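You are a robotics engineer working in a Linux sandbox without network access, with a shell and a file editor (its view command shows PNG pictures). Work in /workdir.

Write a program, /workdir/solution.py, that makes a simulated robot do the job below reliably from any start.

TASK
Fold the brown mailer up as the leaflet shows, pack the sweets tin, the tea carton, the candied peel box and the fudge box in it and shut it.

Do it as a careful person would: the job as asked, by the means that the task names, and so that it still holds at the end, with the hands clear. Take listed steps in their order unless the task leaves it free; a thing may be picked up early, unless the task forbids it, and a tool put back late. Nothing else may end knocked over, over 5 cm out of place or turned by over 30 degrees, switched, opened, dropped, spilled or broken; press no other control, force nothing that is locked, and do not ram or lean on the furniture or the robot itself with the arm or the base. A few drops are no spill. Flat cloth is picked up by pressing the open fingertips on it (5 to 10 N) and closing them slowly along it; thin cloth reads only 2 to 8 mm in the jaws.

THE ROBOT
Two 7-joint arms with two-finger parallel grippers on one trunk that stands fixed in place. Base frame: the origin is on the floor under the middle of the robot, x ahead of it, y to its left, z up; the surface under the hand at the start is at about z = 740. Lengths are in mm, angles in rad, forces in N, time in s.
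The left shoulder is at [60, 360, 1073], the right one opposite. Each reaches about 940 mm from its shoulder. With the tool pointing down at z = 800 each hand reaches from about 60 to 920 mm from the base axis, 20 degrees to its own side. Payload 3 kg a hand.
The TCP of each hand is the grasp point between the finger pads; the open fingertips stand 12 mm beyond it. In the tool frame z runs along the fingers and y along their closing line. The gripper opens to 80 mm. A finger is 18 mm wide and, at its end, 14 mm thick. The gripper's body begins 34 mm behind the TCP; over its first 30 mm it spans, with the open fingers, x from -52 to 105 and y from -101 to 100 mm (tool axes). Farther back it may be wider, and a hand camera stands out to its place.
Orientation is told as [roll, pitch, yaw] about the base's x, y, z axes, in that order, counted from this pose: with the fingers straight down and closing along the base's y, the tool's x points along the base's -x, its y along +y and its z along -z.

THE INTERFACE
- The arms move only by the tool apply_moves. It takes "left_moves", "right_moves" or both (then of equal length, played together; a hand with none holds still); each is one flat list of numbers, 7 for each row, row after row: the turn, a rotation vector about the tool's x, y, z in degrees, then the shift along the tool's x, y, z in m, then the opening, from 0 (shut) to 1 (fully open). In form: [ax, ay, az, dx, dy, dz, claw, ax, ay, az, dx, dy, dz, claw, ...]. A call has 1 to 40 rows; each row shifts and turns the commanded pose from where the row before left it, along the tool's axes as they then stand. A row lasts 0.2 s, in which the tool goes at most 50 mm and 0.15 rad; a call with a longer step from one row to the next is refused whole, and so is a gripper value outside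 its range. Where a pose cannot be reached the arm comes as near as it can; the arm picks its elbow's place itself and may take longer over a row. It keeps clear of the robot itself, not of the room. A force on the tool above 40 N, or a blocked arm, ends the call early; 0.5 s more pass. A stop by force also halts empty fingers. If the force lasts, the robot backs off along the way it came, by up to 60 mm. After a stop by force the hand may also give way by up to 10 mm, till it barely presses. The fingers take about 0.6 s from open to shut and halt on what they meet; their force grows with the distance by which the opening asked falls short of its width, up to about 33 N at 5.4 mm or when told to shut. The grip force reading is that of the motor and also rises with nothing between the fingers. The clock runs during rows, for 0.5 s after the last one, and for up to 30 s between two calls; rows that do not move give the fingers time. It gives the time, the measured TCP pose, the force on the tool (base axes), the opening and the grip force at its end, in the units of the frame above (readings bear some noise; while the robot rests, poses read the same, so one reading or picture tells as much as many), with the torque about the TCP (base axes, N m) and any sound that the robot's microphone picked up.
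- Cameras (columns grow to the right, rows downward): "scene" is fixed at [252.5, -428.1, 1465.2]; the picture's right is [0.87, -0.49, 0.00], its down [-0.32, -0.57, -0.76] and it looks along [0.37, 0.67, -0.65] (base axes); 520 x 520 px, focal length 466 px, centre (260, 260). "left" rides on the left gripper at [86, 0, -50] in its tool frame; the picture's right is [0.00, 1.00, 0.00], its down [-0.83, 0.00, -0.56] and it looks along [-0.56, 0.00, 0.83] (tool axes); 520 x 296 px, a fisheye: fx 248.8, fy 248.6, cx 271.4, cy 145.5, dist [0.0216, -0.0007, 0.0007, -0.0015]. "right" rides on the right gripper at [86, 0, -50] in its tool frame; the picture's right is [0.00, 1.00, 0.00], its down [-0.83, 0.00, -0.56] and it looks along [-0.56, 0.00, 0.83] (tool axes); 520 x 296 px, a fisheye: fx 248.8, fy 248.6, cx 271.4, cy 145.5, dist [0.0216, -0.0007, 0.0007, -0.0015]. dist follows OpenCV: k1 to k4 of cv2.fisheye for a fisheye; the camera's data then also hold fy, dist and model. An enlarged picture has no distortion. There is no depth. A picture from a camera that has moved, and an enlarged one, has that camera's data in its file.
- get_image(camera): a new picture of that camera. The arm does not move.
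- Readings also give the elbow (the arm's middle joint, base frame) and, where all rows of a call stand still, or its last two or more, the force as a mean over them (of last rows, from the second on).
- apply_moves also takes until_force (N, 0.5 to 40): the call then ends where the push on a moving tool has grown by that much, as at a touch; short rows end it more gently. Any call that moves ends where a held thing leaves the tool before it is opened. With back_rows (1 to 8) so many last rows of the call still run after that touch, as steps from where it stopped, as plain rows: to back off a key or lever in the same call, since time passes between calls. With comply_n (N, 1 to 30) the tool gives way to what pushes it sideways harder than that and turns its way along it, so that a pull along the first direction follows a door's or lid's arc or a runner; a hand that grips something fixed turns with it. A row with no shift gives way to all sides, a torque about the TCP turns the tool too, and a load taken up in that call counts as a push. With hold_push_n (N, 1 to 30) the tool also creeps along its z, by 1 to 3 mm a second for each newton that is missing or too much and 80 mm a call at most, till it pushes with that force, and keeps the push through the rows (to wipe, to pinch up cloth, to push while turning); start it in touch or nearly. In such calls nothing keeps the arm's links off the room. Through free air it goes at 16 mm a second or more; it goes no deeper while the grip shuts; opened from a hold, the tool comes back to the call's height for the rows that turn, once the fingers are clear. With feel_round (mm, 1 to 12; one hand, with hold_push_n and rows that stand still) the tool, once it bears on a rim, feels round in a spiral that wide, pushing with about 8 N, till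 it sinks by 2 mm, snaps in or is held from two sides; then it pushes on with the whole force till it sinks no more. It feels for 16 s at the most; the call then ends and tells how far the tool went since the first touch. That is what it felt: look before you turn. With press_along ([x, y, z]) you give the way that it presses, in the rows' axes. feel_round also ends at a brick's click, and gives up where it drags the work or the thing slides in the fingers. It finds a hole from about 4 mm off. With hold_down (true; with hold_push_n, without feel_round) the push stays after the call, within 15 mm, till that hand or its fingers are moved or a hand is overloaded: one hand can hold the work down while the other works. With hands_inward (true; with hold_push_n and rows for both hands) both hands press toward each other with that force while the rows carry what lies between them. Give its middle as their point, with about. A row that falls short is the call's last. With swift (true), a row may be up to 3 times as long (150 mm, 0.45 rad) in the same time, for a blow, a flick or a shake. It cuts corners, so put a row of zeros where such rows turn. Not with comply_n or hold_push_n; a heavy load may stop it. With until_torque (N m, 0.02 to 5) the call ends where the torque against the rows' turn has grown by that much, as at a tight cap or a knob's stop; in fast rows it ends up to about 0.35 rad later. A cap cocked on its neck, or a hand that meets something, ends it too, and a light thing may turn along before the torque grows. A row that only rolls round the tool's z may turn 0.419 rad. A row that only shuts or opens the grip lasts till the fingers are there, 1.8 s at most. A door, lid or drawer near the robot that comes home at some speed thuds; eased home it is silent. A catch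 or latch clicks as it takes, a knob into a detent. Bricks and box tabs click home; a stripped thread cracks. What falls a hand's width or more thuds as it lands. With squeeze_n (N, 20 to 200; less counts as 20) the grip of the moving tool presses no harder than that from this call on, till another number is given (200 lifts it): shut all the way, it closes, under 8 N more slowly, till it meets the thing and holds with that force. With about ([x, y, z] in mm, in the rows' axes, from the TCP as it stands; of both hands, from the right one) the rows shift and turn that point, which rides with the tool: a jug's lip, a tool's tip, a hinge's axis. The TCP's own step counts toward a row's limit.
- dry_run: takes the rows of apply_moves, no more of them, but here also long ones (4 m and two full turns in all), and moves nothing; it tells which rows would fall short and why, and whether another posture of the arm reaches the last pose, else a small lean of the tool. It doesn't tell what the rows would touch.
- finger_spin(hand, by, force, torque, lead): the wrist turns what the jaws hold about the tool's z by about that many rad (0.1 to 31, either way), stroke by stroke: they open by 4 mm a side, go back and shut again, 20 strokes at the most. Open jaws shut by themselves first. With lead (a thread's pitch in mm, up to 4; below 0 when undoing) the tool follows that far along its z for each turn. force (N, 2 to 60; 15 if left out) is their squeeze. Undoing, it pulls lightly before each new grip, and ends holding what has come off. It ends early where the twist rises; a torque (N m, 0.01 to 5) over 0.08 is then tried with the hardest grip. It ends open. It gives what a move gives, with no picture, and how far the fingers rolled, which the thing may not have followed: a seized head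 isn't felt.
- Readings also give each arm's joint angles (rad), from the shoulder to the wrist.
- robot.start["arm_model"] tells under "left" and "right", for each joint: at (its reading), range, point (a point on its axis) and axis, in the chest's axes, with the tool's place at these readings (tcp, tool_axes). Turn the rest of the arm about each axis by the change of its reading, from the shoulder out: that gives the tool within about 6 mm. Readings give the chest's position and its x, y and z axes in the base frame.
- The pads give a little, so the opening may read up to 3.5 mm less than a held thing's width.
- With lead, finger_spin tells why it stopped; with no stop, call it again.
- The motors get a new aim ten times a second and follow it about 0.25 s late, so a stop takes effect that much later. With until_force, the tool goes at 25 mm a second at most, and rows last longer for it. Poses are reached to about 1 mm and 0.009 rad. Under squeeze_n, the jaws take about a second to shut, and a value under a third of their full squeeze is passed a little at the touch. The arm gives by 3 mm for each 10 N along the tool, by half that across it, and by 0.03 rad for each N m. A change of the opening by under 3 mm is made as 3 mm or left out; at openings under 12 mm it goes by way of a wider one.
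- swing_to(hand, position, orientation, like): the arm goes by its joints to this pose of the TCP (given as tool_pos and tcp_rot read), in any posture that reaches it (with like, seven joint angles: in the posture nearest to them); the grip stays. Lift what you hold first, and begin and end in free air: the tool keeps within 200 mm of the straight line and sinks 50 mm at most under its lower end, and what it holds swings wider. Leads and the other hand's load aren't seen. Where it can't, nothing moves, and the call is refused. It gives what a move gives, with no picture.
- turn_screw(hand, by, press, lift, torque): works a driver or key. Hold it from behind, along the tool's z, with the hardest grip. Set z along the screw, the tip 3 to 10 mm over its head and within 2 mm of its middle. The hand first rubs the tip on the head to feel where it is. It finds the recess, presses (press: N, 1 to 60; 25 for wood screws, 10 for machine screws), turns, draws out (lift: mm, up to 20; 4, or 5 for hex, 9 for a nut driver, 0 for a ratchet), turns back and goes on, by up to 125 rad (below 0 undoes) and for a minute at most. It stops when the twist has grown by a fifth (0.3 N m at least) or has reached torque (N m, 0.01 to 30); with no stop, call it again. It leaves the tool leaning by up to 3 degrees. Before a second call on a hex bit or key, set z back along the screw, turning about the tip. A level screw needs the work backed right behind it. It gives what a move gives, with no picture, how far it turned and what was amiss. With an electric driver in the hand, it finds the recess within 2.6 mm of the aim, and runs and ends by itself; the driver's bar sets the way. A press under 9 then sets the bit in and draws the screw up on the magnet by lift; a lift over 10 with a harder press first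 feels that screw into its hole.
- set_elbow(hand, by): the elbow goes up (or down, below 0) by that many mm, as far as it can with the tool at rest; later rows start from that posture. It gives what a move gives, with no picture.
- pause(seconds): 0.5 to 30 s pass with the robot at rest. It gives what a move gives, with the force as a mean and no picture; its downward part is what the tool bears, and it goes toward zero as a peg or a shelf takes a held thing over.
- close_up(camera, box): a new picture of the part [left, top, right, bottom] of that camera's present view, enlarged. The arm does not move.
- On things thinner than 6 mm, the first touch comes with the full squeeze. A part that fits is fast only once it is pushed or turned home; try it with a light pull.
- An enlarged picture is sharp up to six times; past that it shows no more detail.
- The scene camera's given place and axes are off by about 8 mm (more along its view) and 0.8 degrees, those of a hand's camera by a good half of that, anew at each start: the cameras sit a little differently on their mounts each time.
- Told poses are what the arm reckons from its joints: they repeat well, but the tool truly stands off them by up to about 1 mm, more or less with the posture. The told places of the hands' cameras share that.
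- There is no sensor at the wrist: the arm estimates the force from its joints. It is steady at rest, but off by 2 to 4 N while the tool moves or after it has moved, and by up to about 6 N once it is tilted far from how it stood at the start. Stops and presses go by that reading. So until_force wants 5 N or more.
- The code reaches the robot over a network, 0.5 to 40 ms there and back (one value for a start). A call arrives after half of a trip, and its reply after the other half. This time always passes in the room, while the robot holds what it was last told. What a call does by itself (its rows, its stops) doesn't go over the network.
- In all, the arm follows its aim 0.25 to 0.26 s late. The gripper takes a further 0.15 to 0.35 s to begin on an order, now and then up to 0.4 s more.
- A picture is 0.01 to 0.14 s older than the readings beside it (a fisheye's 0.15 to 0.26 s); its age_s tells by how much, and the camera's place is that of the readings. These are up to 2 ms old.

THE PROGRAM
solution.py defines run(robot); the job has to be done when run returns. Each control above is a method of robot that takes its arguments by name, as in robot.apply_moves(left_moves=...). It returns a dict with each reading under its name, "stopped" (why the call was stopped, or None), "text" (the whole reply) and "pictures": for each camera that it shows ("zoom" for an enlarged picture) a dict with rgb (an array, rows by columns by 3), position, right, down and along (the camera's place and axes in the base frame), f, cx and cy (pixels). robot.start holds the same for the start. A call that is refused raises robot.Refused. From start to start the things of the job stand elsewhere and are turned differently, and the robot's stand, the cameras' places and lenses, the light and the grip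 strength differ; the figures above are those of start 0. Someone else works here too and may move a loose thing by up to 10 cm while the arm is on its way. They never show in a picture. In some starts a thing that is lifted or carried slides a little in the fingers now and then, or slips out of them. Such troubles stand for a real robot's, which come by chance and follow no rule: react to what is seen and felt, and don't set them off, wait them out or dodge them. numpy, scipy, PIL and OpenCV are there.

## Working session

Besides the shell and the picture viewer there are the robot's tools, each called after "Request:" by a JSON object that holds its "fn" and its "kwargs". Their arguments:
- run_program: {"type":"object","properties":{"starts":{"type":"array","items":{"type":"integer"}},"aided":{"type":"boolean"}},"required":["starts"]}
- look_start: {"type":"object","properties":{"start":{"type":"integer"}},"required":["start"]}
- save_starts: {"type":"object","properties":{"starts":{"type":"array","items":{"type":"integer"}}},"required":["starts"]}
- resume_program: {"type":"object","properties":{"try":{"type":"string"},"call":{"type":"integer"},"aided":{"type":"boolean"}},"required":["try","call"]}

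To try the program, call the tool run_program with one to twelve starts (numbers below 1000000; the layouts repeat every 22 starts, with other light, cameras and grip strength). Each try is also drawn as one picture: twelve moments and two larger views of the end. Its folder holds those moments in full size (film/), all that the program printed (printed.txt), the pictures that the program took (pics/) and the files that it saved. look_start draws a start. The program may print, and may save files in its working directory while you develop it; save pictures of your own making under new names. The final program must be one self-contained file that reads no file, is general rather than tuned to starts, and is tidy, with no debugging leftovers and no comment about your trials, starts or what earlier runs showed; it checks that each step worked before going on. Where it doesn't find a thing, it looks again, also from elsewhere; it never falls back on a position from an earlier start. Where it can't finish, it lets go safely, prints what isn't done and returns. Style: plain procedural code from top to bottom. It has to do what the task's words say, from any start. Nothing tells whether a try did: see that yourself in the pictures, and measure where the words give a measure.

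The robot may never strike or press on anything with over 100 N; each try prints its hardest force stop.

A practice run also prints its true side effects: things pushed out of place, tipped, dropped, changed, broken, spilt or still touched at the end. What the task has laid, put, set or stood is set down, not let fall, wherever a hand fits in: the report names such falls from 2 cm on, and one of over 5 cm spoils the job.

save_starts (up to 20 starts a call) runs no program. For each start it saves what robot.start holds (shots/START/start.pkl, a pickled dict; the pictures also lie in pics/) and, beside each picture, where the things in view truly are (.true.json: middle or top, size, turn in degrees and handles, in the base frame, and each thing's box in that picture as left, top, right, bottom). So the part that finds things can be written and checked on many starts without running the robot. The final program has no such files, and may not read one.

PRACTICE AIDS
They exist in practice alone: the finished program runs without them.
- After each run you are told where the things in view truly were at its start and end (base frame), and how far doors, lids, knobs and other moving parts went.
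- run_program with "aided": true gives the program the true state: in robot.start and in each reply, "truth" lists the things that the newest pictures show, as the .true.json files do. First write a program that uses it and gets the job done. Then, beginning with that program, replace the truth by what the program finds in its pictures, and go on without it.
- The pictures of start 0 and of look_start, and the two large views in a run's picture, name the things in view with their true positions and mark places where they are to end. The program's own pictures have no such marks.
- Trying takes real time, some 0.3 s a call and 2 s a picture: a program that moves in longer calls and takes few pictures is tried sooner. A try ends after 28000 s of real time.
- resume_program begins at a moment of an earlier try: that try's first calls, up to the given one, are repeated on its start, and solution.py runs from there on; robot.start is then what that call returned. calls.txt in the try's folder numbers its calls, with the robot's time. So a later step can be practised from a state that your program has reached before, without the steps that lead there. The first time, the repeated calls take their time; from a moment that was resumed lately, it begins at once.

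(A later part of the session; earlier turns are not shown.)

```bash
cd /workdir && cat src/e_strokes.py
```

```text
# ---------------------------------------------------------------- strokes

def reach(hand, pose):
    """The stroke that brings a hand in from wherever it is."""
    return Stroke({hand: [pose]}, None)


def go(hand, step, *poses, **options):
    """A stroke of one hand, step mm a row."""
    return Stroke({hand: list(poses)}, step, **options)


def legs(strokes):
    """For each stroke that brings a hand in, by its number: the hand and all of its way from there on."""
    found, latest = {}, {}
    for i, stroke in enumerate(strokes):
        for hand, path in stroke.paths.items():
            if not stroke.step:
                found[i] = latest[hand] = hand, []
            latest[hand][1].extend(path)
    return found


def perform(stroke):
    spin = min(0.14, stroke.step / 100)
    hand, path = next(iter(stroke.paths.items()))
    try:
        move(stroke.paths, stroke.step, spin)
    except Slip:
        if stroke.holds:
            raise
        done = np.argmin([np.linalg.norm((pose.T - here(hand).T)[:3, 3]) for pose in path])
        move({name: poses[min(done, len(poses) - 1):] for name, poses in stroke.paths.items()}, stroke.step, spin)
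    opening = S.reply[f'{hand}_opening']
    if stroke.holds and not stroke.holds[0] < opening < stroke.holds[1]:
        raise Trouble(f'the {hand} fingers stand {opening:.1f} mm apart')
    if stroke.pause:
        wait(stroke.pause)


def play(strokes, company=True):
    """Plays strokes. Just before the first touch, it makes sure that the mailer is still in its place."""
    ways, rise, S.clicks = legs(strokes), dict.fromkeys(HANDS, 0), 0
    first = next(i for i, stroke in enumerate(strokes) if stroke.step)
    for i, stroke in enumerate(strokes):
        if i == first:
            confirm()
        if not stroke.step:
            stage(*ways[i], company)
        elif not (stroke.till_click and S.clicks > 1):
            perform(stroke._replace(paths={hand: [shifted(pose, z=rise[hand]) for pose in path]
                                           for hand, path in stroke.paths.items()}))
        if stroke.feels:
            rise = {hand: np.clip(measured(hand)[2, 3] - TABLE - 12, 0, 1.5) + 1.1 for hand in HANDS}


def back_off():
    """Sets what is held down on the table or lets go of the card, and draws the hands back along their fingers."""
    for hand in (S.working, OTHER[S.working]):
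        for _ in range(2):
            try:
                if S.holding == hand:
                    S.holding = None
                    if S.reply[f'{hand}_opening'] > 15:
                        if seen_from(S.table, S.aim[hand][:3, 3])[0] < 30:
                            move({hand: [S.source]}, 25)
                        move({hand: [shifted(here(hand), z=20 - here(hand).T[2, 3])]}, 3, touch=6)
                        grip(hand, min(80, S.reply[f'{hand}_opening'] + 7))
                if S.aim[hand][2, 3] < TABLE + 250:
                    if S.reply[f'{hand}_opening'] > S.gap[hand] + 1:
                        grip(hand, min(80, S.reply[f'{hand}_opening'] + 16))
                    move({hand: [backed(here(hand), 60)]}, 15)
                break
            except Trouble as trouble:
                print(f'While drawing back: {trouble}.')


def hinge(end, radius, angle):
    """Where the outer face of the front (end -1) or back wall (end 1) is, in y and z, so far from its crease."""
    c, s = cs(angle)
    return end * (59 + radius * c + 1.5 * s), 1.5 + radius * s - 1.5 * c


def press_down(hand, pose, pull=0):
    return [reach(hand, shifted(pose, z=80)), go(hand, 25, shifted(pose, z=5)), go(hand, 3, shifted(pose, 0, -pull, -5))]


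def lift_off(hand, pose):
    return [go(hand, 30, shifted(pose, z=80))]


def take_hold(hand, pose, gap=50):
    return [reach(hand, opened(backed(pose, 65), gap)), go(hand, 30, opened(pose, gap)),
            go(hand, 30, pose, pose, holds=CARD)]


def let_go(hand, pose, gap=45):
    pose = opened(pose, gap)
    return [go(hand, 30, pose, pose, backed(pose, 65))]


def on_flap(hand):
    """Open fingertips on the flat side flap, to hold the mailer in place."""
    return tips(SIDE[hand] * 200, 0, 3, SIDE[hand] * 90, gap=80)


def front_wall_strokes(hand, state):
    """One hand holds the base down. The other lifts the front wall where it juts over the table's edge."""
    other = OTHER[hand]
    hold = tips(SIDE[other] * 25, 20, 5.7, 180, -24, gap=80)

    def finger(angle, feed=0):
        lean = np.interp(angle, (0, 60, 130), (12, 15, 32))
        c, s = cs(lean)
        y, z = np.add(hinge(-1, 61.5 - feed, angle), (12 * s, -12 * c)) if angle < 90 - lean else hinge(-1, 49.5, angle)
        return tips(SIDE[hand] * 38, y - 9 * c, z - 9 * s, 0, lean)

    now = state.get('front wall', 0)
    if now < 25:
        beside = shifted(finger(0, -6), z=-1)
        start = [reach(hand, shifted(beside, 0, -6, 90)), go(hand, 25, shifted(beside, 0, -4, 17)), go(hand, 4, beside),
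                 go(hand, 2, finger(0, 2), finger(6, 4), finger(15, 4)), go(hand, 4, finger(25, 4), finger(35, 4))]
    else:
        start = [reach(hand, shifted(finger(now), 0, -25, 80)), go(hand, 25, shifted(finger(now), 0, -15))]
    rising = [finger(angle, np.interp(angle, (45, 85), (4, 0))) for angle in range(45, 146, 10) if angle > now]
    return [*press_down(other, hold, 2), *start, go(hand, 8, *rising, finger(148)),
            go(hand, 3, finger(158), pause=4),
            go(hand, 15, *map(finger, range(150, 69, -20))), *lift_off(hand, finger(70)), *lift_off(other, hold)]


def front_grip(hand, angle=90, x=55, height=44):
    """The fingers on the upper part of the raised front wall."""
    c, s = cs(angle)
    return tips(SIDE[hand] * x, -59 - height * c, 1.5 + height * s, SIDE[hand] * 90, 90 - angle, SIDE[hand] * 20)


def slide_strokes(hand, spots):
    """Draws the mailer along the table by its front wall, which is taken above the goods."""
    poses = [moved(within(flat(*where)) @ tilt(S.mailer), front_grip(hand, 90, 25, 48 if S.packed else 44))
             for where in spots]
    return [*take_hold(hand, poses[0], 40), go(hand, 20, *poses, holds=CARD), *let_go(hand, poses[-1], 30)]


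def back_crease_strokes(hand, state):
    """Breaks the back crease by tipping the base up. That lifts the lid enough for a finger to get under it."""
    other, side = OTHER[hand], SIDE[hand]
    hold = tips(side * 55, 137, 5.8, side * 90, 0, side * 18, 80)
    tipped = [moved(pivot((0, 59, 1.5), rx(-angle)), front_grip(other, np.interp(angle, (0, 40, 60), (90, 76, 74))))
              for angle in np.linspace(0, 58, 7)]
    return [*press_down(hand, hold, 2), *take_hold(other, tipped[0]),
            go(other, 15, *tipped[1:], pause=3, holds=CARD), go(other, 15, *tipped[:0:-1], holds=CARD),
            *let_go(other, tipped[1]), *lift_off(hand, hold)]


def back_wall_strokes(hand, state):
    """One hand holds the base flat. The other gets under the lid's rim and takes the back wall well past upright."""
    other, side, now = OTHER[hand], SIDE[hand], state.get('back wall', 0)

    def finger(y, z, lean=0):
        c, s = cs(lean)
        return tips(side * 30, y + 9 * c, z - 9 * s, 0, -lean)

    def under_rim(angle):
        y, z = hinge(1, 232, angle)
        low = np.interp(angle, (8, 15, 35, 60), (20, 20, 12, 16))
        return finger(y, max(4, z - low), np.interp(angle, (10, 40), (0, 8)))

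    behind = [finger(*hinge(1, radius, angle), lean) for radius, angle, lean in (
        (220, 72, 8), (217, 90, 8), (217, 105, 10), (215, 118, 20), (200, 128, 28), (140, 133, 28), (85, 136, 28),
        (85, 141, 25))]
    first = finger(302, 4) if now < 25 else shifted(under_rim(now), 0, 20, -12)
    rising = [under_rim(angle) for angle in (5, 10, 15, 20, 25, 30, 37, 45, 55, 65) if angle > now or now < 25]
    return [*press_down(other, on_flap(other)),
            reach(hand, shifted(first, 0, -8, 100)), go(hand, 35, shifted(first, z=76), first),
            go(hand, 12, *rising, under_rim(75)), go(hand, 22, *behind[1:-1]), go(hand, 5, behind[-1], pause=4),
            go(hand, 30, *behind[-3::-1]), *lift_off(hand, behind[0]), *lift_off(other, on_flap(other))]


def ear_pose(side, end, angle, wall, radius, z, yaw, lean, roll, gap):
    """One finger of the hand against the outer face of an ear that is folded to this angle."""
    R = rz(side * yaw) @ rx(lean) @ ry(-side * roll) @ rz(90) @ DOWN
    (c, s), (ca, sa) = cs(wall), cs(angle)
    up, out, across = np.array([(0, end * c, s), (0, end * s, -c), (side, 0, 0)])
    normal = sa * across + ca * out
    facing = normal @ R
    point = (side * 90, end * 59, 0) + radius * (ca * across - sa * out) + (z - 1.5) * up
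    point += normal * (1.5 + 9 * abs(facing[0]) + 7 * abs(facing[1]) + 8 * max(0, facing[2]))
    point[2] = z
    return Pose(frame(R, point - R[:, 1] * np.sign(R[:2, 1] @ (side, 1)) * (gap / 2 + 7) - 12 * R[:, 2]), gap)


def back_ear_strokes(hand):
    side = SIDE[hand]

    def finger(angle):
        return ear_pose(side, 1, angle, *(np.interp(angle, (-20, 20, 40, 60, 80, 100, 135), values) for values in (
            (77, 88, 88, 86, 84, 82, 80), (46, 44, 44, 44, 44, 44, 44), (35, 36, 37, 37, 37, 37, 36),
            (60, 54, 45, 34, 28, 22, 15), (33, 32, 30, 25, 20, 15, 14), (-2, -6, -10, -17, -18, -17, -15))), 80)

    return [reach(hand, shifted(finger(-20), side * 60, 0, 110)), go(hand, 40, shifted(finger(-20), side * 22, 0, 40)),
            go(hand, 15, finger(-20)), go(hand, 11, *map(finger, (*range(-10, 41, 10), *range(55, 136, 16))), pause=4),
            go(hand, 20, *map(finger, (120, 103, 87, 70)), backed(finger(70), 60))]


def front_ear_strokes(hand):
    def finger(angle):
        wall, radius = np.interp(angle, (-45, 20, 90, 140), (86, 90, 88, 84)), np.interp(angle, (20, 60), (45, 42))
        return ear_pose(SIDE[hand], -1, angle, wall, radius, 30, 90, 10, 10, np.interp(angle, (0, 70), (0, 80)))

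    return [reach(hand, backed(finger(-48), 70)), go(hand, 30, finger(-48)),
            go(hand, 12, *map(finger, range(-30, 141, 17)), pause=4),
            go(hand, 20, *map(finger, (125, 107, 88, 70)), backed(finger(70), 70))]


def ear_strokes(hand, state):
    """Pushes the ears of one side in that are still out, while the other hand holds the mailer."""
    other = OTHER[hand]
    strokes = press_down(other, on_flap(other))
    for ear, make in (('back ear', back_ear_strokes), ('front ear', front_ear_strokes)):
        if state.get(f'{hand} {ear}', 0) < EAR[0]:
            strokes += make(hand)
    return strokes + lift_off(other, on_flap(other))


def side_wall_strokes(hand, state):
    """The other hand tips the mailer by its tuck, so that this one gets under the flap and rolls it over the ears.

    A flap that is bent over already is raised by the outer finger and folded down by the inner one.
    """
    other, side = OTHER[hand], SIDE[hand]
    back = np.clip(state.get('back wall', 0), 62, 91)

    def tuck(angle, gap=0, down=0):
        y, z = hinge(1, 212 - down, angle)
        return tips(-side * 42, y - 1.5, z, -side * 90, max(angle - 90, -8), -side * 25, gap)

    def face(x, z, gap=0, low=22, lean=15):
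        c, s = cs(lean)
        return tips(side * (x + (14 + gap / 2) * c - low * s), -8, z - (14 + gap / 2) * s - low * c, 0, 0, side * lean, gap)

    def arc(angle, gap, low=10, lean=15):
        c, s = cs(angle)
        return face(93 + 126 * c + 1.5 * s, 1.5 + 126 * s, gap, low, lean)

    def astride(x, z, gap):
        return tips(side * (x + gap / 2), -8, z, gap=gap)

    def pinch(x, lean, gap=0):
        c, s = cs(lean)
        return tips(side * (x - 9 * s), -8, 37 - 9 * c, 0, 0, side * lean, gap)

    def beneath(angle, gap=80):
        (c, s), (cl, sl) = cs(angle), cs(35)
        x, z = 93 + 63 * c + 3 * s - gap / 2 * cl - 7 * sl, 1.5 + 63 * s + gap / 2 * sl - 7 * cl
        return tips(side * x, -8, z, 0, 0, side * 35, gap)

    def front(y, z=52):
        return tips(side * 70, y, z, 0, 5, side * 15)

    taken, hold = tuck(max(back, 82)), tuck(91, 0, 2)
    half_tipped, tipped = (moved(pivot((-side * 93, 0, 0), ry(-side * angle)), hold) for angle in (9, 18))
    strokes = [reach(other, backed(tuck(back, 70), 60)), go(other, 30, tuck(back, 70)),
               go(other, 20, opened(taken, 6), taken, taken, taken, holds=CARD),
               go(other, 10, shifted(taken, z=-2), hold, holds=CARD)]
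    if state.get('front wall', 0) < 87:
        strokes += [reach(hand, front(-100, 110)), go(hand, 30, front(-95)), go(hand, 6, front(-68.5), pause=1),
                    go(hand, 30, front(-90), front(-100, 110))]
    if state.get(f'{hand} wall top', 0) + state.get(f'{hand} inner wall', 0) < 65:
        strokes += [reach(hand, face(228, 170)),
                    go(other, 25, tipped, holds=CARD), go(hand, 25, face(222, 90)), go(hand, 8, face(207, 90)),
                    Stroke({other: [half_tipped, hold], hand: [face(199, 88), face(186, 86)]}, 10, holds=CARD),
                    go(hand, 12, arc(50, 10, 16), arc(60, 25), arc(70, 44, 14, 8), arc(80, 44, 18, 0),
                       astride(109, 110, 44)),
                    go(hand, 8, astride(92, 106, 48), astride(76, 97, 54), astride(62, 84, 56), astride(60, 73, 52)),
                    go(hand, 6, astride(68, 65, 46), astride(65, 59, 46))]
    else:
        angles = np.linspace(np.clip(state[f'{hand} outer wall'] - 12, 14, 70), 90, 6)
        strokes += [reach(hand, shifted(beneath(angles[0]), side * 25, 0, 110)),
                    go(hand, 20, shifted(beneath(angles[0]), side * 14)),
                    go(hand, 8, *map(beneath, angles), *(beneath(90, gap) for gap in (68, 56, 46, 46))),
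                    go(hand, 8, astride(52, 58, 46))]
    rocking = go(hand, 40, *(pinch(89.5, lean) for lean in (8, 0, -5, -10) for _ in range(4)), till_click=True)
    return [*strokes, go(hand, 6, astride(62, 42, 44), astride(67.5, 27, 44)),
            go(hand, 40, *[pinch(84, -10, 30)] * 2, *[pinch(88, -10)] * 4, holds=DOUBLE_WALL), rocking, rocking, rocking,
            go(hand, 20, *[pinch(89.5, -10, 30)] * 3, pinch(89.5, -5, 30), astride(74.5, 110, 30)),
            *let_go(other, hold, 40)]


def over_slot(side, z, gap=0):
    """The hand over one half of the box, with a thing's underside at the height z. It leans away from the lid."""
    return moved(frame(ry(-7 * side), (34 * side, 3, z)), tips(0, 0, 10, 0, 16, 0, gap))


def filling_strokes(hand, state):
    return [reach(hand, over_slot(SIDE[hand], 90, 45)), go(hand, 30, *(
        over_slot(side, z, 45) for side, z in ((SIDE[hand], 10), (SIDE[hand], 90), (-SIDE[hand], 90), (-SIDE[hand], 10))))]


def tuck_grip(hand, angle=0, down=2.5, lean=8):
    """The fingers on the tuck of the upright lid, turned about the tuck's crease."""
    pose = tips(SIDE[hand] * (lean - 23), 60.3, 212 - down, SIDE[hand] * 90, 0, SIDE[hand] * lean)
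    return moved(pivot((0, 60.3, 179.5 - down), rx(angle)), pose)


def wing_strokes(hand, state):
    """One finger pushes the wing round; then the fingers pinch it against the lid, so that it stays folded."""
    other, side = OTHER[hand], SIDE[hand]

    def pad(x, y, gap=55):
        return tips(side * x, y + gap / 2, 135, side * 90, 0, side * 60, gap)

    def push(angle):
        (c, s), radius = cs(angle), np.interp(angle, (90, 120), (43, 48))
        return pad(86.5 + radius * c + 1.5 * s, 60 - radius * s + 1.5 * c + np.interp(angle, (75, 105), (14, 0)))

    def pinch(angle, slack=0):
        c, s = cs(180 - angle)
        gap = 1.5 + (23.5 * s + 1.5) / c
        return pad(63, 61.5 - gap, gap + slack)

    hold = tuck_grip(other, lean=28)
    return [*take_hold(other, shifted(hold, z=2.5)), go(other, 10, hold),
            reach(hand, pad(190, 100)), go(hand, 30, pad(130, 90)), go(hand, 10, *map(push, range(0, 121, 15))),
            go(hand, 8, pinch(130, 6), pinch(145, 1), pinch(155), *[pinch(165)] * 3, pause=4),
            go(hand, 15, pinch(130, 10), push(120), push(100), push(80), pad(150, 25)),
            go(hand, 30, shifted(pad(150, 25), side * 50, 0, 70)), *let_go(other, hold)]


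def tuck_strokes(hand, state):
    return [*take_hold(hand, tuck_grip(hand, 0, 0)),
            go(hand, 12, *(tuck_grip(hand, angle) for angle in (0, 15, 30, 45, 60, 75, 92)), pause=4, holds=CARD),
            go(hand, 12, tuck_grip(hand, 75), tuck_grip(hand, 55, 0)), *let_go(hand, tuck_grip(hand, 55, 0), 40)]


def lid_strokes(hand, state):
    """The fingers straddle the tuck's crease, steer the tuck in behind the front wall and press the lid home."""
    other, side = OTHER[hand], SIDE[hand]

    def cap(tuck):
        c, s = cs(tuck)
        gap = 57 * s - 3
        return tips(0, 64 - gap / 2, 181 + 57 * c, side * 90, gap=gap)

    def straddle(lid, tuck, on_tuck, on_lid, slack=0):
        (c, s), (ct, st) = cs(lid), cs(tuck)
        along, inward = np.array([(-s, c), (-c, -s)])
        crease = (60, 64.5) + 115 * along
        front = crease + on_tuck * (ct * along + st * inward) + 1.5 * (st * along - ct * inward)
        rear = crease - on_lid * along - (1.5 + slack) * inward
        span = rear - front
        return tips(0, *(front + rear) / 2, side * 90, np.degrees(np.arctan2(span[1], span[0])), 0, np.linalg.norm(span))

    def push(lid, on_lid, lean, gap):
        (c, s), (cl, sl) = cs(lid), cs(lean)
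        y, z = 60 - (115 - on_lid) * s + 1.5 * c, 64.5 + (115 - on_lid) * c + 1.5 * s
        return tips(0, y - gap / 2 * cl, z - gap / 2 * sl, side * 90, lean, 0, gap)

    def stop(x, y, z):
        R = rz(-side * 135) @ rx(35) @ rz(90) @ DOWN
        return Pose(frame(R, (-side * x, y, z) - 12 * R[:, 2]), 0)

    now, home = state.get('lid', 0), push(91.5, 38, 0, 80)
    if now > 65:
        return [*press_down(hand, shifted(push(now, 38, 0, 80), z=8))[:2], go(hand, 5, home, pause=1), *lift_off(hand, home)]
    closing = [moved(pivot((0, 60, 64.5), rx(now)), pose) for pose in (
        shifted(cap(45), z=50), *map(cap, (45, 60, 75, 90)), straddle(0, 102, 46, 9, 2), straddle(0, 112, 40, 14))]
    closing += [straddle(lid, 112, *points) for lid, *points in ((10, 40, 18), (25, 38, 25), (40, 36, 31)) if lid > now]
    return [reach(hand, closing[0]), go(hand, 30, closing[1]), go(hand, 8, *closing[2:]),
            reach(other, stop(130, 110, 150)), go(other, 30, stop(70, 95, 35)), go(other, 5, stop(70, 75, 35)),
            go(hand, 8, straddle(52, 114, 34, 35), straddle(60, 114, 32, 38), straddle(66, 112, 30, 40),
               straddle(70, 110, 27, 40), push(74, 38, 18, 55), push(80, 38, 10, 70), push(86, 38, 3, 80),
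               push(90, 38, 0, 80), home, pause=1),
            *lift_off(hand, home), go(other, 25, stop(70, 100, 35), stop(130, 110, 150))]


# The leaflet's steps: how each is done, which hands can do it, and the creases that it folds.
EAR = 58, 82, 135
STEPS = [Step('raising the front wall', front_wall_strokes, HANDS, {'front wall': (72, 90, 130)}),
         Step('breaking the back crease', back_crease_strokes, HANDS, {'back wall': (6, 13, 90)}),
         Step('raising the back wall', back_wall_strokes, HANDS, {'back wall': (60, 78, 120)}),
         *(Step(f'folding the {hand} ears in', ear_strokes, [hand], {f'{hand} back ear': EAR, f'{hand} front ear': EAR})
           for hand in HANDS),
         *(Step(f'rolling the {hand} side wall over', side_wall_strokes, [hand], {f'{hand} outer wall': (80, 90, 90)})
           for hand in HANDS),
         Step('packing the goods', filling_strokes, HANDS, {}),
         *(Step(f'folding the {hand} wing', wing_strokes, [hand], {f'{hand} wing': (85, 94, 130)}) for hand in HANDS),
         Step('folding the tuck', tuck_strokes, HANDS, {'tuck': (36, 52, 110)}),
         Step('shutting the lid', lid_strokes, HANDS, {'lid': (84, 90, 90)})]


def side_wall(hand, *angles):
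    return dict(zip((f'{hand} outer wall', f'{hand} wall top', f'{hand} inner wall'), angles))


def after(step, state):
    """The state in which a step should leave the mailer. A side wall holds its ears and their walls square."""
    state = {**state, **{crease: usual for crease, (_, usual, _) in step.creases.items()}}
    if step.strokes is side_wall_strokes:
        hand = step.hands[0]
        state.update({**side_wall(hand, 90, 80, 100), f'{hand} back ear': 90, f'{hand} front ear': 90,
                      'front wall': 89, 'back wall': 90})
    if step.strokes is lid_strokes:
        state['tuck'] = 90
    return state


def outcomes(step):
    """The states in which a step may have left the mailer. A side wall that is not latched springs half open."""
    states = [after(step, S.mailer), S.mailer]
    if step.strokes is side_wall_strokes:
        states += [{**S.mailer, **side_wall(step.hands[0], 50, *bends)} for bends in ((37, 9), (40, 36), (52, 56))]
    return states


def held_square(state):
    """The creases that latched side walls hold, so that their angles need no fitting."""
    hands = [hand for hand in HANDS if state.get(f'{hand} wall top', 0) > 60 and state[f'{hand} outer wall'] > 80]
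    parts = [f'{hand} {part}' for hand in hands for part in ('outer wall', 'front ear', 'back ear')]
    return parts + ['front wall', 'back wall'] * (len(hands) == 2)
```

```bash
cd /workdir && cat src/f_plan.py src/g_look.py
```

```text
# ---------------------------------------------------------------- where the mailer should lie

def spot(state):
    return np.array([state['x'], state['y'], state['yaw']])


def put(state, where):
    return {**state, **dict(zip(('x', 'y', 'yaw'), where))}


def at_spots(spots, points):
    """Points of the mailer's frame in the base frame, for each of many spots (x, y, yaw)."""
    (c, s), (x, y, z) = cs(spots[..., 2:]), np.asarray(points, float).T
    return np.stack([spots[..., :1] + c * x - s * y, spots[..., 1:2] + s * x + c * y, TABLE + z + 0 * c], -1)


def glide(start, end, count):
    """Spots on the way from one to another, with the middle of the blank going straight."""
    t = np.linspace(0, 1, count + 1)[1:, None]
    start, end = start[..., None, :], end[..., None, :]
    spots = start + t * np.concatenate([(end - start)[..., :2], wrap((end - start)[..., 2:])], -1)
    first, middle, last = (at_spots(where, [(0, 60, 0)])[..., 0, :2] for where in (start, spots, end))
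    spots[..., :2] += first + t * (last - first) - middle
    return spots


def outline(state):
    """Points along the edges of the mailer's pieces, in its own frame."""
    frames = pieces(put(state, (0, 0, 0)))
    return np.vstack([carry(T, SLABS[name].points[::4]) for name, T in frames.items()]) - (0, 0, TABLE)


def in_the_way(spots, card, edge):
    """A cost for card that runs into other things, and for a base that is not this far from the table's edge."""
    points = at_spots(spots, card)
    fixed = np.maximum(0, 1 - room_gap(points, ('wall', 'tall', 'low')) / 16) ** 2
    loose = np.maximum(0, 1 - room_gap(points, ('goods',)) / 12) ** 2
    base = seen_from(S.table, at_spots(spots, [(-93, -59, 0), (93, -59, 0), (93, 59, 0), (-93, 59, 0)]))[..., 0]
    return 2 * fixed.sum(-1) + 0.5 * loose.sum(-1) + (np.maximum(0, edge - base.min(-1)) / 8) ** 2


def brushing(spots, path, card=None):
    """A cost for a hand that comes close to other things on its path; to the mailer too, if its points are given."""
    balls = [hand_balls(pose.T[:3, :3], pose.T[:3, 3], pose.gap) for pose in path]
    middles, radii = (np.concatenate(part) for part in zip(*balls))
    kept = np.unique(np.round(np.c_[middles / 16, radii]), axis=0, return_index=True)[1]
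    points = at_spots(spots, middles[kept])
    gap = np.minimum(room_gap(points, ('wall', 'tall')) - 18, room_gap(points, ('low', 'goods')) - 6)
    if card:
        gap = np.minimum(gap, card.query(points, distance_upper_bound=80)[0] - 22)
    return (np.maximum(0, radii[kept] - gap).max(-1) / 8) ** 2


def unsupported(spots, path):
    """A cost for open fingertips that would press on card where it juts over the table's edge."""
    pressing = [backed(pose, -12).T[:3, 3] for pose in path if pose.gap == 80 and pose.T[2, 3] < 20]
    inside = seen_from(S.table, at_spots(spots, pressing))[..., 0].min(-1) if pressing else np.inf
    return (np.maximum(0, 12 - inside) / 5) ** 2


def stretching(spots, hand, path):
    """A quick guess at the strain of a path, by how far it takes the wrist from the shoulder."""
    wrists = at_spots(spots, [backed(pose, 210).T[:3, 3] for pose in path]) - S.arms[hand].point[1]
    far = np.linalg.norm(wrists, axis=-1)
    return (np.maximum(0, np.maximum(far - 730, 330 - far)).max(-1) / 20) ** 2


def effort(strokes, state, limit=np.inf):
    """How hard strokes are on a mailer in this state. The sum is broken off at the limit."""
    total = 0
    for hand, path in legs(strokes).values():
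        if total < limit:
            total += brushing(spot(state), path) + unsupported(spot(state), path) + ease(hand, path, state, False)
    return total


def easiest_way(step, state, limit=np.inf):
    """The least effort with which a step can be done, and its strokes."""
    ways = [step.strokes(hand, state) for hand in step.hands]
    best, chosen = limit, ways[-1]
    for strokes in ways:
        cost = effort(strokes, state, best) if best > 0.3 else np.inf
        if cost < best:
            best, chosen = cost, strokes
    return best, chosen


def outlook(number):
    """The steps from this one on: each with the state that it will meet, and whether it is bound to this spot."""
    state, ahead = dict(S.mailer), []
    for i, step in enumerate(STEPS[number:], number):
        ahead.append((step, state, i == number))
        state = after(step, state)
    return ahead


def best_spot(spots, costs, ahead, edge):
    """Of spots with their own costs, the one at which the steps ahead are easiest."""
    rough = costs.copy()
    for step, state, bound in ahead:
        kept = np.argsort(rough)[:400 if rough.any() else None] if step != ahead[0][0] else np.arange(len(spots))
        card = in_the_way(spots[kept], outline(state), edge)
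        ways = np.min([sum(brushing(spots[kept], path) + unsupported(spots[kept], path)
                           + stretching(spots[kept], hand, path) for hand, path in legs(step.strokes(hand, state)).values()) for hand in step.hands], 0)
        spots, costs, rough = spots[kept], costs[kept] + (card if bound else 0), rough[kept]
        rough += card + ways if bound else 0.2 * np.minimum(5, card + ways)
    best, chosen = np.inf, spots[np.argmin(rough)]
    for tried in range(24):
        i = np.argmin(rough)
        if rough[i] > best - 0.3 or (tried >= 8 and best < 6):
            break
        total = costs[i]
        for step, state, bound in ahead:
            if total < best:
                cost = easiest_way(step, put(state, spots[i]), best - total if bound else 5)[0]
                total += cost if bound else 0.2 * cost
        if total < best:
            best, chosen = total, spots[i]
        rough[np.linalg.norm((spots - spots[i]) / (35, 35, 9), axis=1) < 1] = np.inf
    return chosen, best


def awkward(spots):
    """A mild cost for spots that are not in front of the robot, with the lid away from it."""
    bearing = np.degrees(np.arctan2(spots[:, 1], spots[:, 0]))
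    return ((np.hypot(spots[:, 0], spots[:, 1]) - 500) / 120) ** 2 + (wrap(spots[:, 2] + 90 - 0.4 * bearing) / 30) ** 2


def spot_at_edge():
    """A spot where the front wall juts over the table's edge, so that a finger can get under it."""
    v, yaw = (values.ravel() for values in np.meshgrid(np.arange(-400, 600, 12), np.arange(-130, -49, 4)))
    c, s = cs(yaw)
    spots = carry(S.table, np.c_[-120.5 * s - 38 * np.abs(c) - 35, v, 0 * v])
    spots[:, 2] = yaw + heading(S.table)
    far = np.linalg.norm((spots - spot(S.mailer))[:, :2], axis=1) / 300 + np.abs(wrap(spots[:, 2] - S.mailer['yaw'])) / 90
    return best_spot(spots, 0.3 * awkward(spots) + far + (c / 0.25) ** 2, outlook(0)[:1], -30)


def spot_for(number):
    """A spot to which the mailer can be slid, and that suits this step and, if possible, the later ones."""
    spots = spot(S.mailer) + np.mgrid[-320:321:20, -320:321:20, -72:73:8].reshape(3, -1).T
    spots = spots[awkward(spots) < 4]
    spots = spots[in_the_way(spots, outline(S.mailer), 12) < 6]
    way = in_the_way(glide(spot(S.mailer), spots, 6)[:, :5], outline(S.mailer)[::2], -30).max(1)
    grip_ease = np.min([stretching(spots, hand, [front_grip(hand, 90, 25)]) for hand in HANDS], 0)
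    return best_spot(spots, 0.5 * awkward(spots) + way + grip_ease, outlook(number), 12)


def overhang():
    """How far the flat front wall juts over the table's edge, at the least, where a finger would lift it."""
    return -seen_from(S.table, carry(place(), [(-38, -120.5, 0), (38, -120.5, 0)]))[:, 0].max()


def way_to(goal_spot):
    """Spots by which the flat blank gets to the goal with the least contact with other things."""
    start, card, random = spot(S.mailer), outline(S.mailer)[::2], np.random.default_rng(0)
    best = glide(start, goal_spot, 3)[:2]
    for spread in (1, 0.7, 0.45, 0.3, 0.15):
        vias = best + spread * random.normal(size=(250, 2, 3)) * (60, 60, 20)
        vias[0] = best
        stops = np.concatenate([np.tile(start, (250, 1, 1)), vias, np.tile(goal_spot, (250, 1, 1))], 1)
        ways = glide(stops[:, :-1], stops[:, 1:], 6)
        lengths = np.linalg.norm(np.dstack([np.diff(stops[..., :2], axis=1), 3.5 * wrap(np.diff(stops[..., 2]))]), axis=2)
        pick = np.argmin((lengths * (1 + in_the_way(ways, card, -25).mean(2))).sum(1))
        best = vias[pick]
    return np.vstack([glide(a, b, 1 + int(length / 20)) for a, b, length in
                      zip(stops[pick], stops[pick, 1:], lengths[pick])])


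def in_corner(corner, side, facing, out=0, z=0):
    """A shut finger in a corner of the blank's outline, or so far out of it."""
    (x, y), (c, s) = CORNERS[corner][0], cs(CORNERS[corner][1])
    return tips(side * (x + out * c), y + out * s, z, facing * side * 90)


def carry_strokes(fingers, spots):
    """Two shut fingers enclose the flat blank by corners of its outline and shove it along."""
    def both(step, T, *offsets, feels=False):
        return Stroke({hand: [moved(at, in_corner(*finger, *offset)) for at in T for offset in offsets]
                       for hand, finger in fingers.items()}, step, feels=feels)

    frames = [within(flat(*where)) for where in spots]
    return [*(reach(hand, in_corner(*finger, 16, 50)) for hand, finger in fingers.items()),
            both(15, [np.eye(4)], (14, 10), (14, 3)), both(0.7, [np.eye(4)], (14, -1), feels=True),
            both(4, [np.eye(4)], (14, 0), (14, 0), (14, 0), (0, 0)), both(12, frames, (0, 0)),
            both(6, frames[-1:], (5, 0), (7, 10)), both(30, frames[-1:], (7, 70))]


def shove(spots):
    """The strokes that take the blank farthest along these spots with one setting of the fingers, and its way."""
    spots = np.vstack([spot(S.mailer), spots])
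    options = []
    for corners, side, facings in product(CORNER_PAIRS, (1, -1), ((1, 1), (1, -1), (-1, 1))):
        fingers = {hand: (corner, side * SIDE[hand], facing) for hand, corner, facing in zip(HANDS, corners, facings)}
        poses = {hand: in_corner(*finger) for hand, finger in fingers.items()}
        left, right = points = [at_spots(spots, [pose.T[:3, 3]])[:, 0] for pose in poses.values()]
        cost = sum(brushing(spots, [pose]) + stretching(spots, hand, [pose]) for hand, pose in poses.items())
        cost += np.interp(left[:, 1] - right[:, 1], (-300, -130, 30, 100, 140), (60, 7, 6, 1, 0)) + (min(facings) < 0) / 2
        cost += (np.maximum(0, -6 - seen_from(S.table, points)[..., 0].min(0)) / 5) ** 2
        worst = np.maximum.accumulate(cost)
        options += [(worst[n] + 6 * (1 - n / (len(spots) - 1)) + 2 * (n < len(spots) - 1), n, fingers)
                    for n in range(len(spots) - 1, 0, -3)]
    best, chosen = 25, None
    for cost, n, fingers in sorted(options, key=lambda option: option[0])[:60]:
        if cost < best - 0.3:
            strokes = carry_strokes(fingers, spots[1:n + 1])
            cost += effort(strokes, S.mailer, best - cost)
            if cost < best:
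                best, chosen = cost, (strokes, spots[:n + 1])
    if not chosen:
        raise Trouble('the fingers cannot get at the blank')
    return chosen


def relocate(strokes, way):
    """Plays strokes that move the mailer along a way, and sees how far it got."""
    try:
        play(strokes, company=False)
    except Trouble as trouble:
        print(f'While moving the mailer: {trouble}.')
        back_off()
    return inspect([put(S.mailer, way[i]) for i in (-1, 0, len(way) // 2)])


def holding_down(hand, away):
    """A pose in which a hand easily holds the flat blank down, well away from a point."""
    poses = []
    for point in carry(place(), [(0, 0, 0), (0, 150, 0), (-150, 0, 0), (150, 0, 0), (-70, -70, 0), (70, -70, 0)]):
        x, y, _ = point - S.arms[hand].point[0]
        pose = moved(within(flat(*point[:2], np.degrees(np.arctan2(y, x)) - 90)), tips(0, 0, 6, 0, 24, gap=80))
        poses.append((effort(press_down(hand, pose), S.mailer) + max(0, 260 - np.linalg.norm(point - away)) / 15, pose))
    return min(poses, key=lambda option: option[0])[1]


def napkin_strokes(hand, start, pull):
    """Pinches cloth up and draws it along the table."""
    end = shifted(start, *pull[:2], 8)
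    return [*press_down(hand, start), go(hand, 30, *(opened(shifted(start, z=-5), gap) for gap in range(63, -1, -7))),
            go(hand, 4, *[opened(shifted(start, z=-5), 0)] * 3, opened(shifted(start, z=8), 0)),
            go(hand, 8, opened(end, 0), *[end] * 4), *lift_off(hand, end)]


def uncover(views):
    """Draws the edge of the yellow napkin off the blank, which would else drag all of it along."""
    points = table_grid(S.table, *MAP)
    for _ in range(2):
        yellow = from_above(views, [(view.hue < (0.2, -0.5)).all(2) for view in views], points)[0] > 0.7
        blobs = ndimage.label(ndimage.binary_closing(yellow & (S.layers['goods'][1] > 30), iterations=2))[0]
        napkin = blobs == 1 + np.argmax(np.bincount(blobs.ravel(), minlength=2)[1:])
        outside = distances(footprint(S.mailer, S.table, *MAP) > 0)
        edge = points[napkin & (outside == 0)]
        if len(edge) < 10 or napkin.sum() < 400:
            return
        line = edge.mean(0) + np.arange(0, 61, 4)[:, None] * unit(points[napkin].mean(0) - edge.mean(0))
        first = np.argmax(np.minimum(on_map(outside, line), 10))
        pull = (line[1] - line[0]) @ place()[:3, :3] * (first + 10)
        T = within(flat(*line[first, :2], np.degrees(np.arctan2(*(line[1] - line[0])[1::-1])) - 90))
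        hand, other = sorted(HANDS, key=lambda hand: np.linalg.norm(S.arms[hand].point[0] - line[0]))
        ways = [napkin_strokes(hand, moved(T, tips(0, 0, 3, yaw, gap=70)), pull) for yaw in (0, 180)]
        hold = holding_down(other, line[0])
        views = relocate([*press_down(other, hold), *min(ways, key=lambda strokes: effort(strokes, S.mailer)),
                          *lift_off(other, hold)], [spot(S.mailer)])


def bring_to_edge():
    """Shoves the flat blank to where its front wall can be lifted."""
    target = None
    for _ in range(6):
        if 22 < overhang() < 52 and easiest_way(STEPS[0], S.mailer)[0] < (3 if target is None else 8):
            return
        if target is None:
            target = spot_at_edge()[0]
        relocate(*shove(way_to(target)))
    raise Trouble("the blank does not get to the table's edge")


def make_room(number):
    """Slides the mailer by its front wall if this step would be hard to do where it lies."""
    ahead = outlook(number)
    cost = sum(easiest_way(step, state)[0] + in_the_way(spot(state), outline(state), 8)
               for step, state, bound in ahead if bound)
    if cost > 2.5:
        target, better = spot_for(number)
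        if better < cost + 2:
            way = np.vstack([spot(S.mailer), glide(spot(S.mailer), target, 6)])
            relocate(easiest_way(Step('', lambda hand, _: slide_strokes(hand, way), HANDS, {}), S.mailer)[1], way)



# ---------------------------------------------------------------- looking at the mailer

def lookout(hand):
    """A pose beside the mailer from which the hand's camera sees all of it."""
    side, yaw = SIDE[hand], S.mailer['yaw']
    if S.mailer.get('back wall', 0) < 30:
        middle, height, lean = 40, 220, 6
    else:
        middle, height, lean = (-50, 230, 26) if S.mailer.get(f'{hand} outer wall', 0) > 60 else (-40, 260, 12)
    x, y, _ = carry(place(), (0, middle, 0))
    askew = wrap(yaw + 90 - 0.4 * np.degrees(np.arctan2(y, x)))
    view = flat(x, y, yaw - askew + np.clip(askew, -25, 25))
    return moved(within(view), tips(side * 220, 0, height, side * 90, 0, side * lean, 80))


def look_at_mailer():
    """Draws the hands aside, the one that is farther in last, and takes pictures."""
    order = sorted(HANDS, key=lambda hand: SIDE[hand] * here(hand).T[0, 3], reverse=True)
    return look_with_both({hand: lookout(hand) for hand in order}) + [take('scene', surface(S.mailer))]


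def scan(views, state, crease, most):
    """The state with one crease at the angle that the pictures bear out best."""
    angles = np.append(np.arange(most, -48 if 'ear' in crease else -1, -3), state.get(crease, 0))
    scores = [support(views, {**state, crease: angle}, 4) for angle in angles]
    return {**state, crease: angles[np.argmax(scores + 5 * np.exp(-((angles - angles[-1]) / 15) ** 2))]}


def refine(views, state, creases):
    """Fits the mailer's place, the given creases with the ears that hang on them, and then all that is raised."""
    state = fit(views, state, dict(x=15, y=15, yaw=5), (16, 9, 5))[0]
    for name, (parent, *_) in PANELS.items():
        if name in creases and name not in held_square(state):
            state = scan(views, state, name, creases[name][2])
        elif parent in creases and 'ear' in name and state[parent] > 30:
            state = scan(views, state, name, 30)
    raised = {name: 5 for name, (parent, *_) in PANELS.items() if (state.get(name) or state.get(parent, 0) > 30)
              and not name.endswith(('wall top', 'inner wall')) and name not in held_square(state)}
    return fit(views, state, dict(x=5, y=5, yaw=2, **raised), (7, 4, 2.5, 2))


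def locate(views, guesses, creases=()):
    """Finds the mailer in the pictures, near one of the guesses or else where it has been pushed to."""
    def best(fits):
        return max(fits, key=lambda found: support(views, found[0]))

    found = best(refine(views, guess, creases) for guess in guesses)
    if found[1] < 0.5:
        shifts = product(guesses[:2], range(-100, 101, 50), range(-100, 101, 50), (-16, 0, 16))
        rough = best(fit(views, put(guess, spot(guess) + shift), dict(x=25, y=25, yaw=9), (30, 16, 8))
                     for guess, *shift in shifts)[0]
        found = best([found, refine(views, rough, creases)])
    S.mailer = found[0]
    return found[1]


def confirm():
    """Makes sure that the mailer has not been moved while the arm was on its way. Never twice in a row does it object."""
    known, objected, S.objected = S.mailer, S.objected, False
    wait(0.5)
    locate([take(hand) for hand in HANDS], [known])
    found, S.mailer = S.mailer, known
    if not objected and np.linalg.norm((spot(found) - spot(known)) / (10, 10, 5)) > 1:
        S.objected = True
        raise Trouble('the mailer has been moved')


def inspect(guesses, creases=()):
    """Finds anew where the mailer and the goods lie, and how the creases stand. Gives the views."""
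    S.mailer = guesses[0]
    views = look_at_mailer()
    if locate(views, guesses, creases) < 0.35:
        views += look_round()
        if locate(views, guesses, creases) < 0.25:
            raise Trouble('the mailer is not to be made out')
    if S.mailer.get('back wall', 0) < 60:
        for name in S.goods:
            find_goods(views, name, 110)
        map_uncovered(views)
    return views
```

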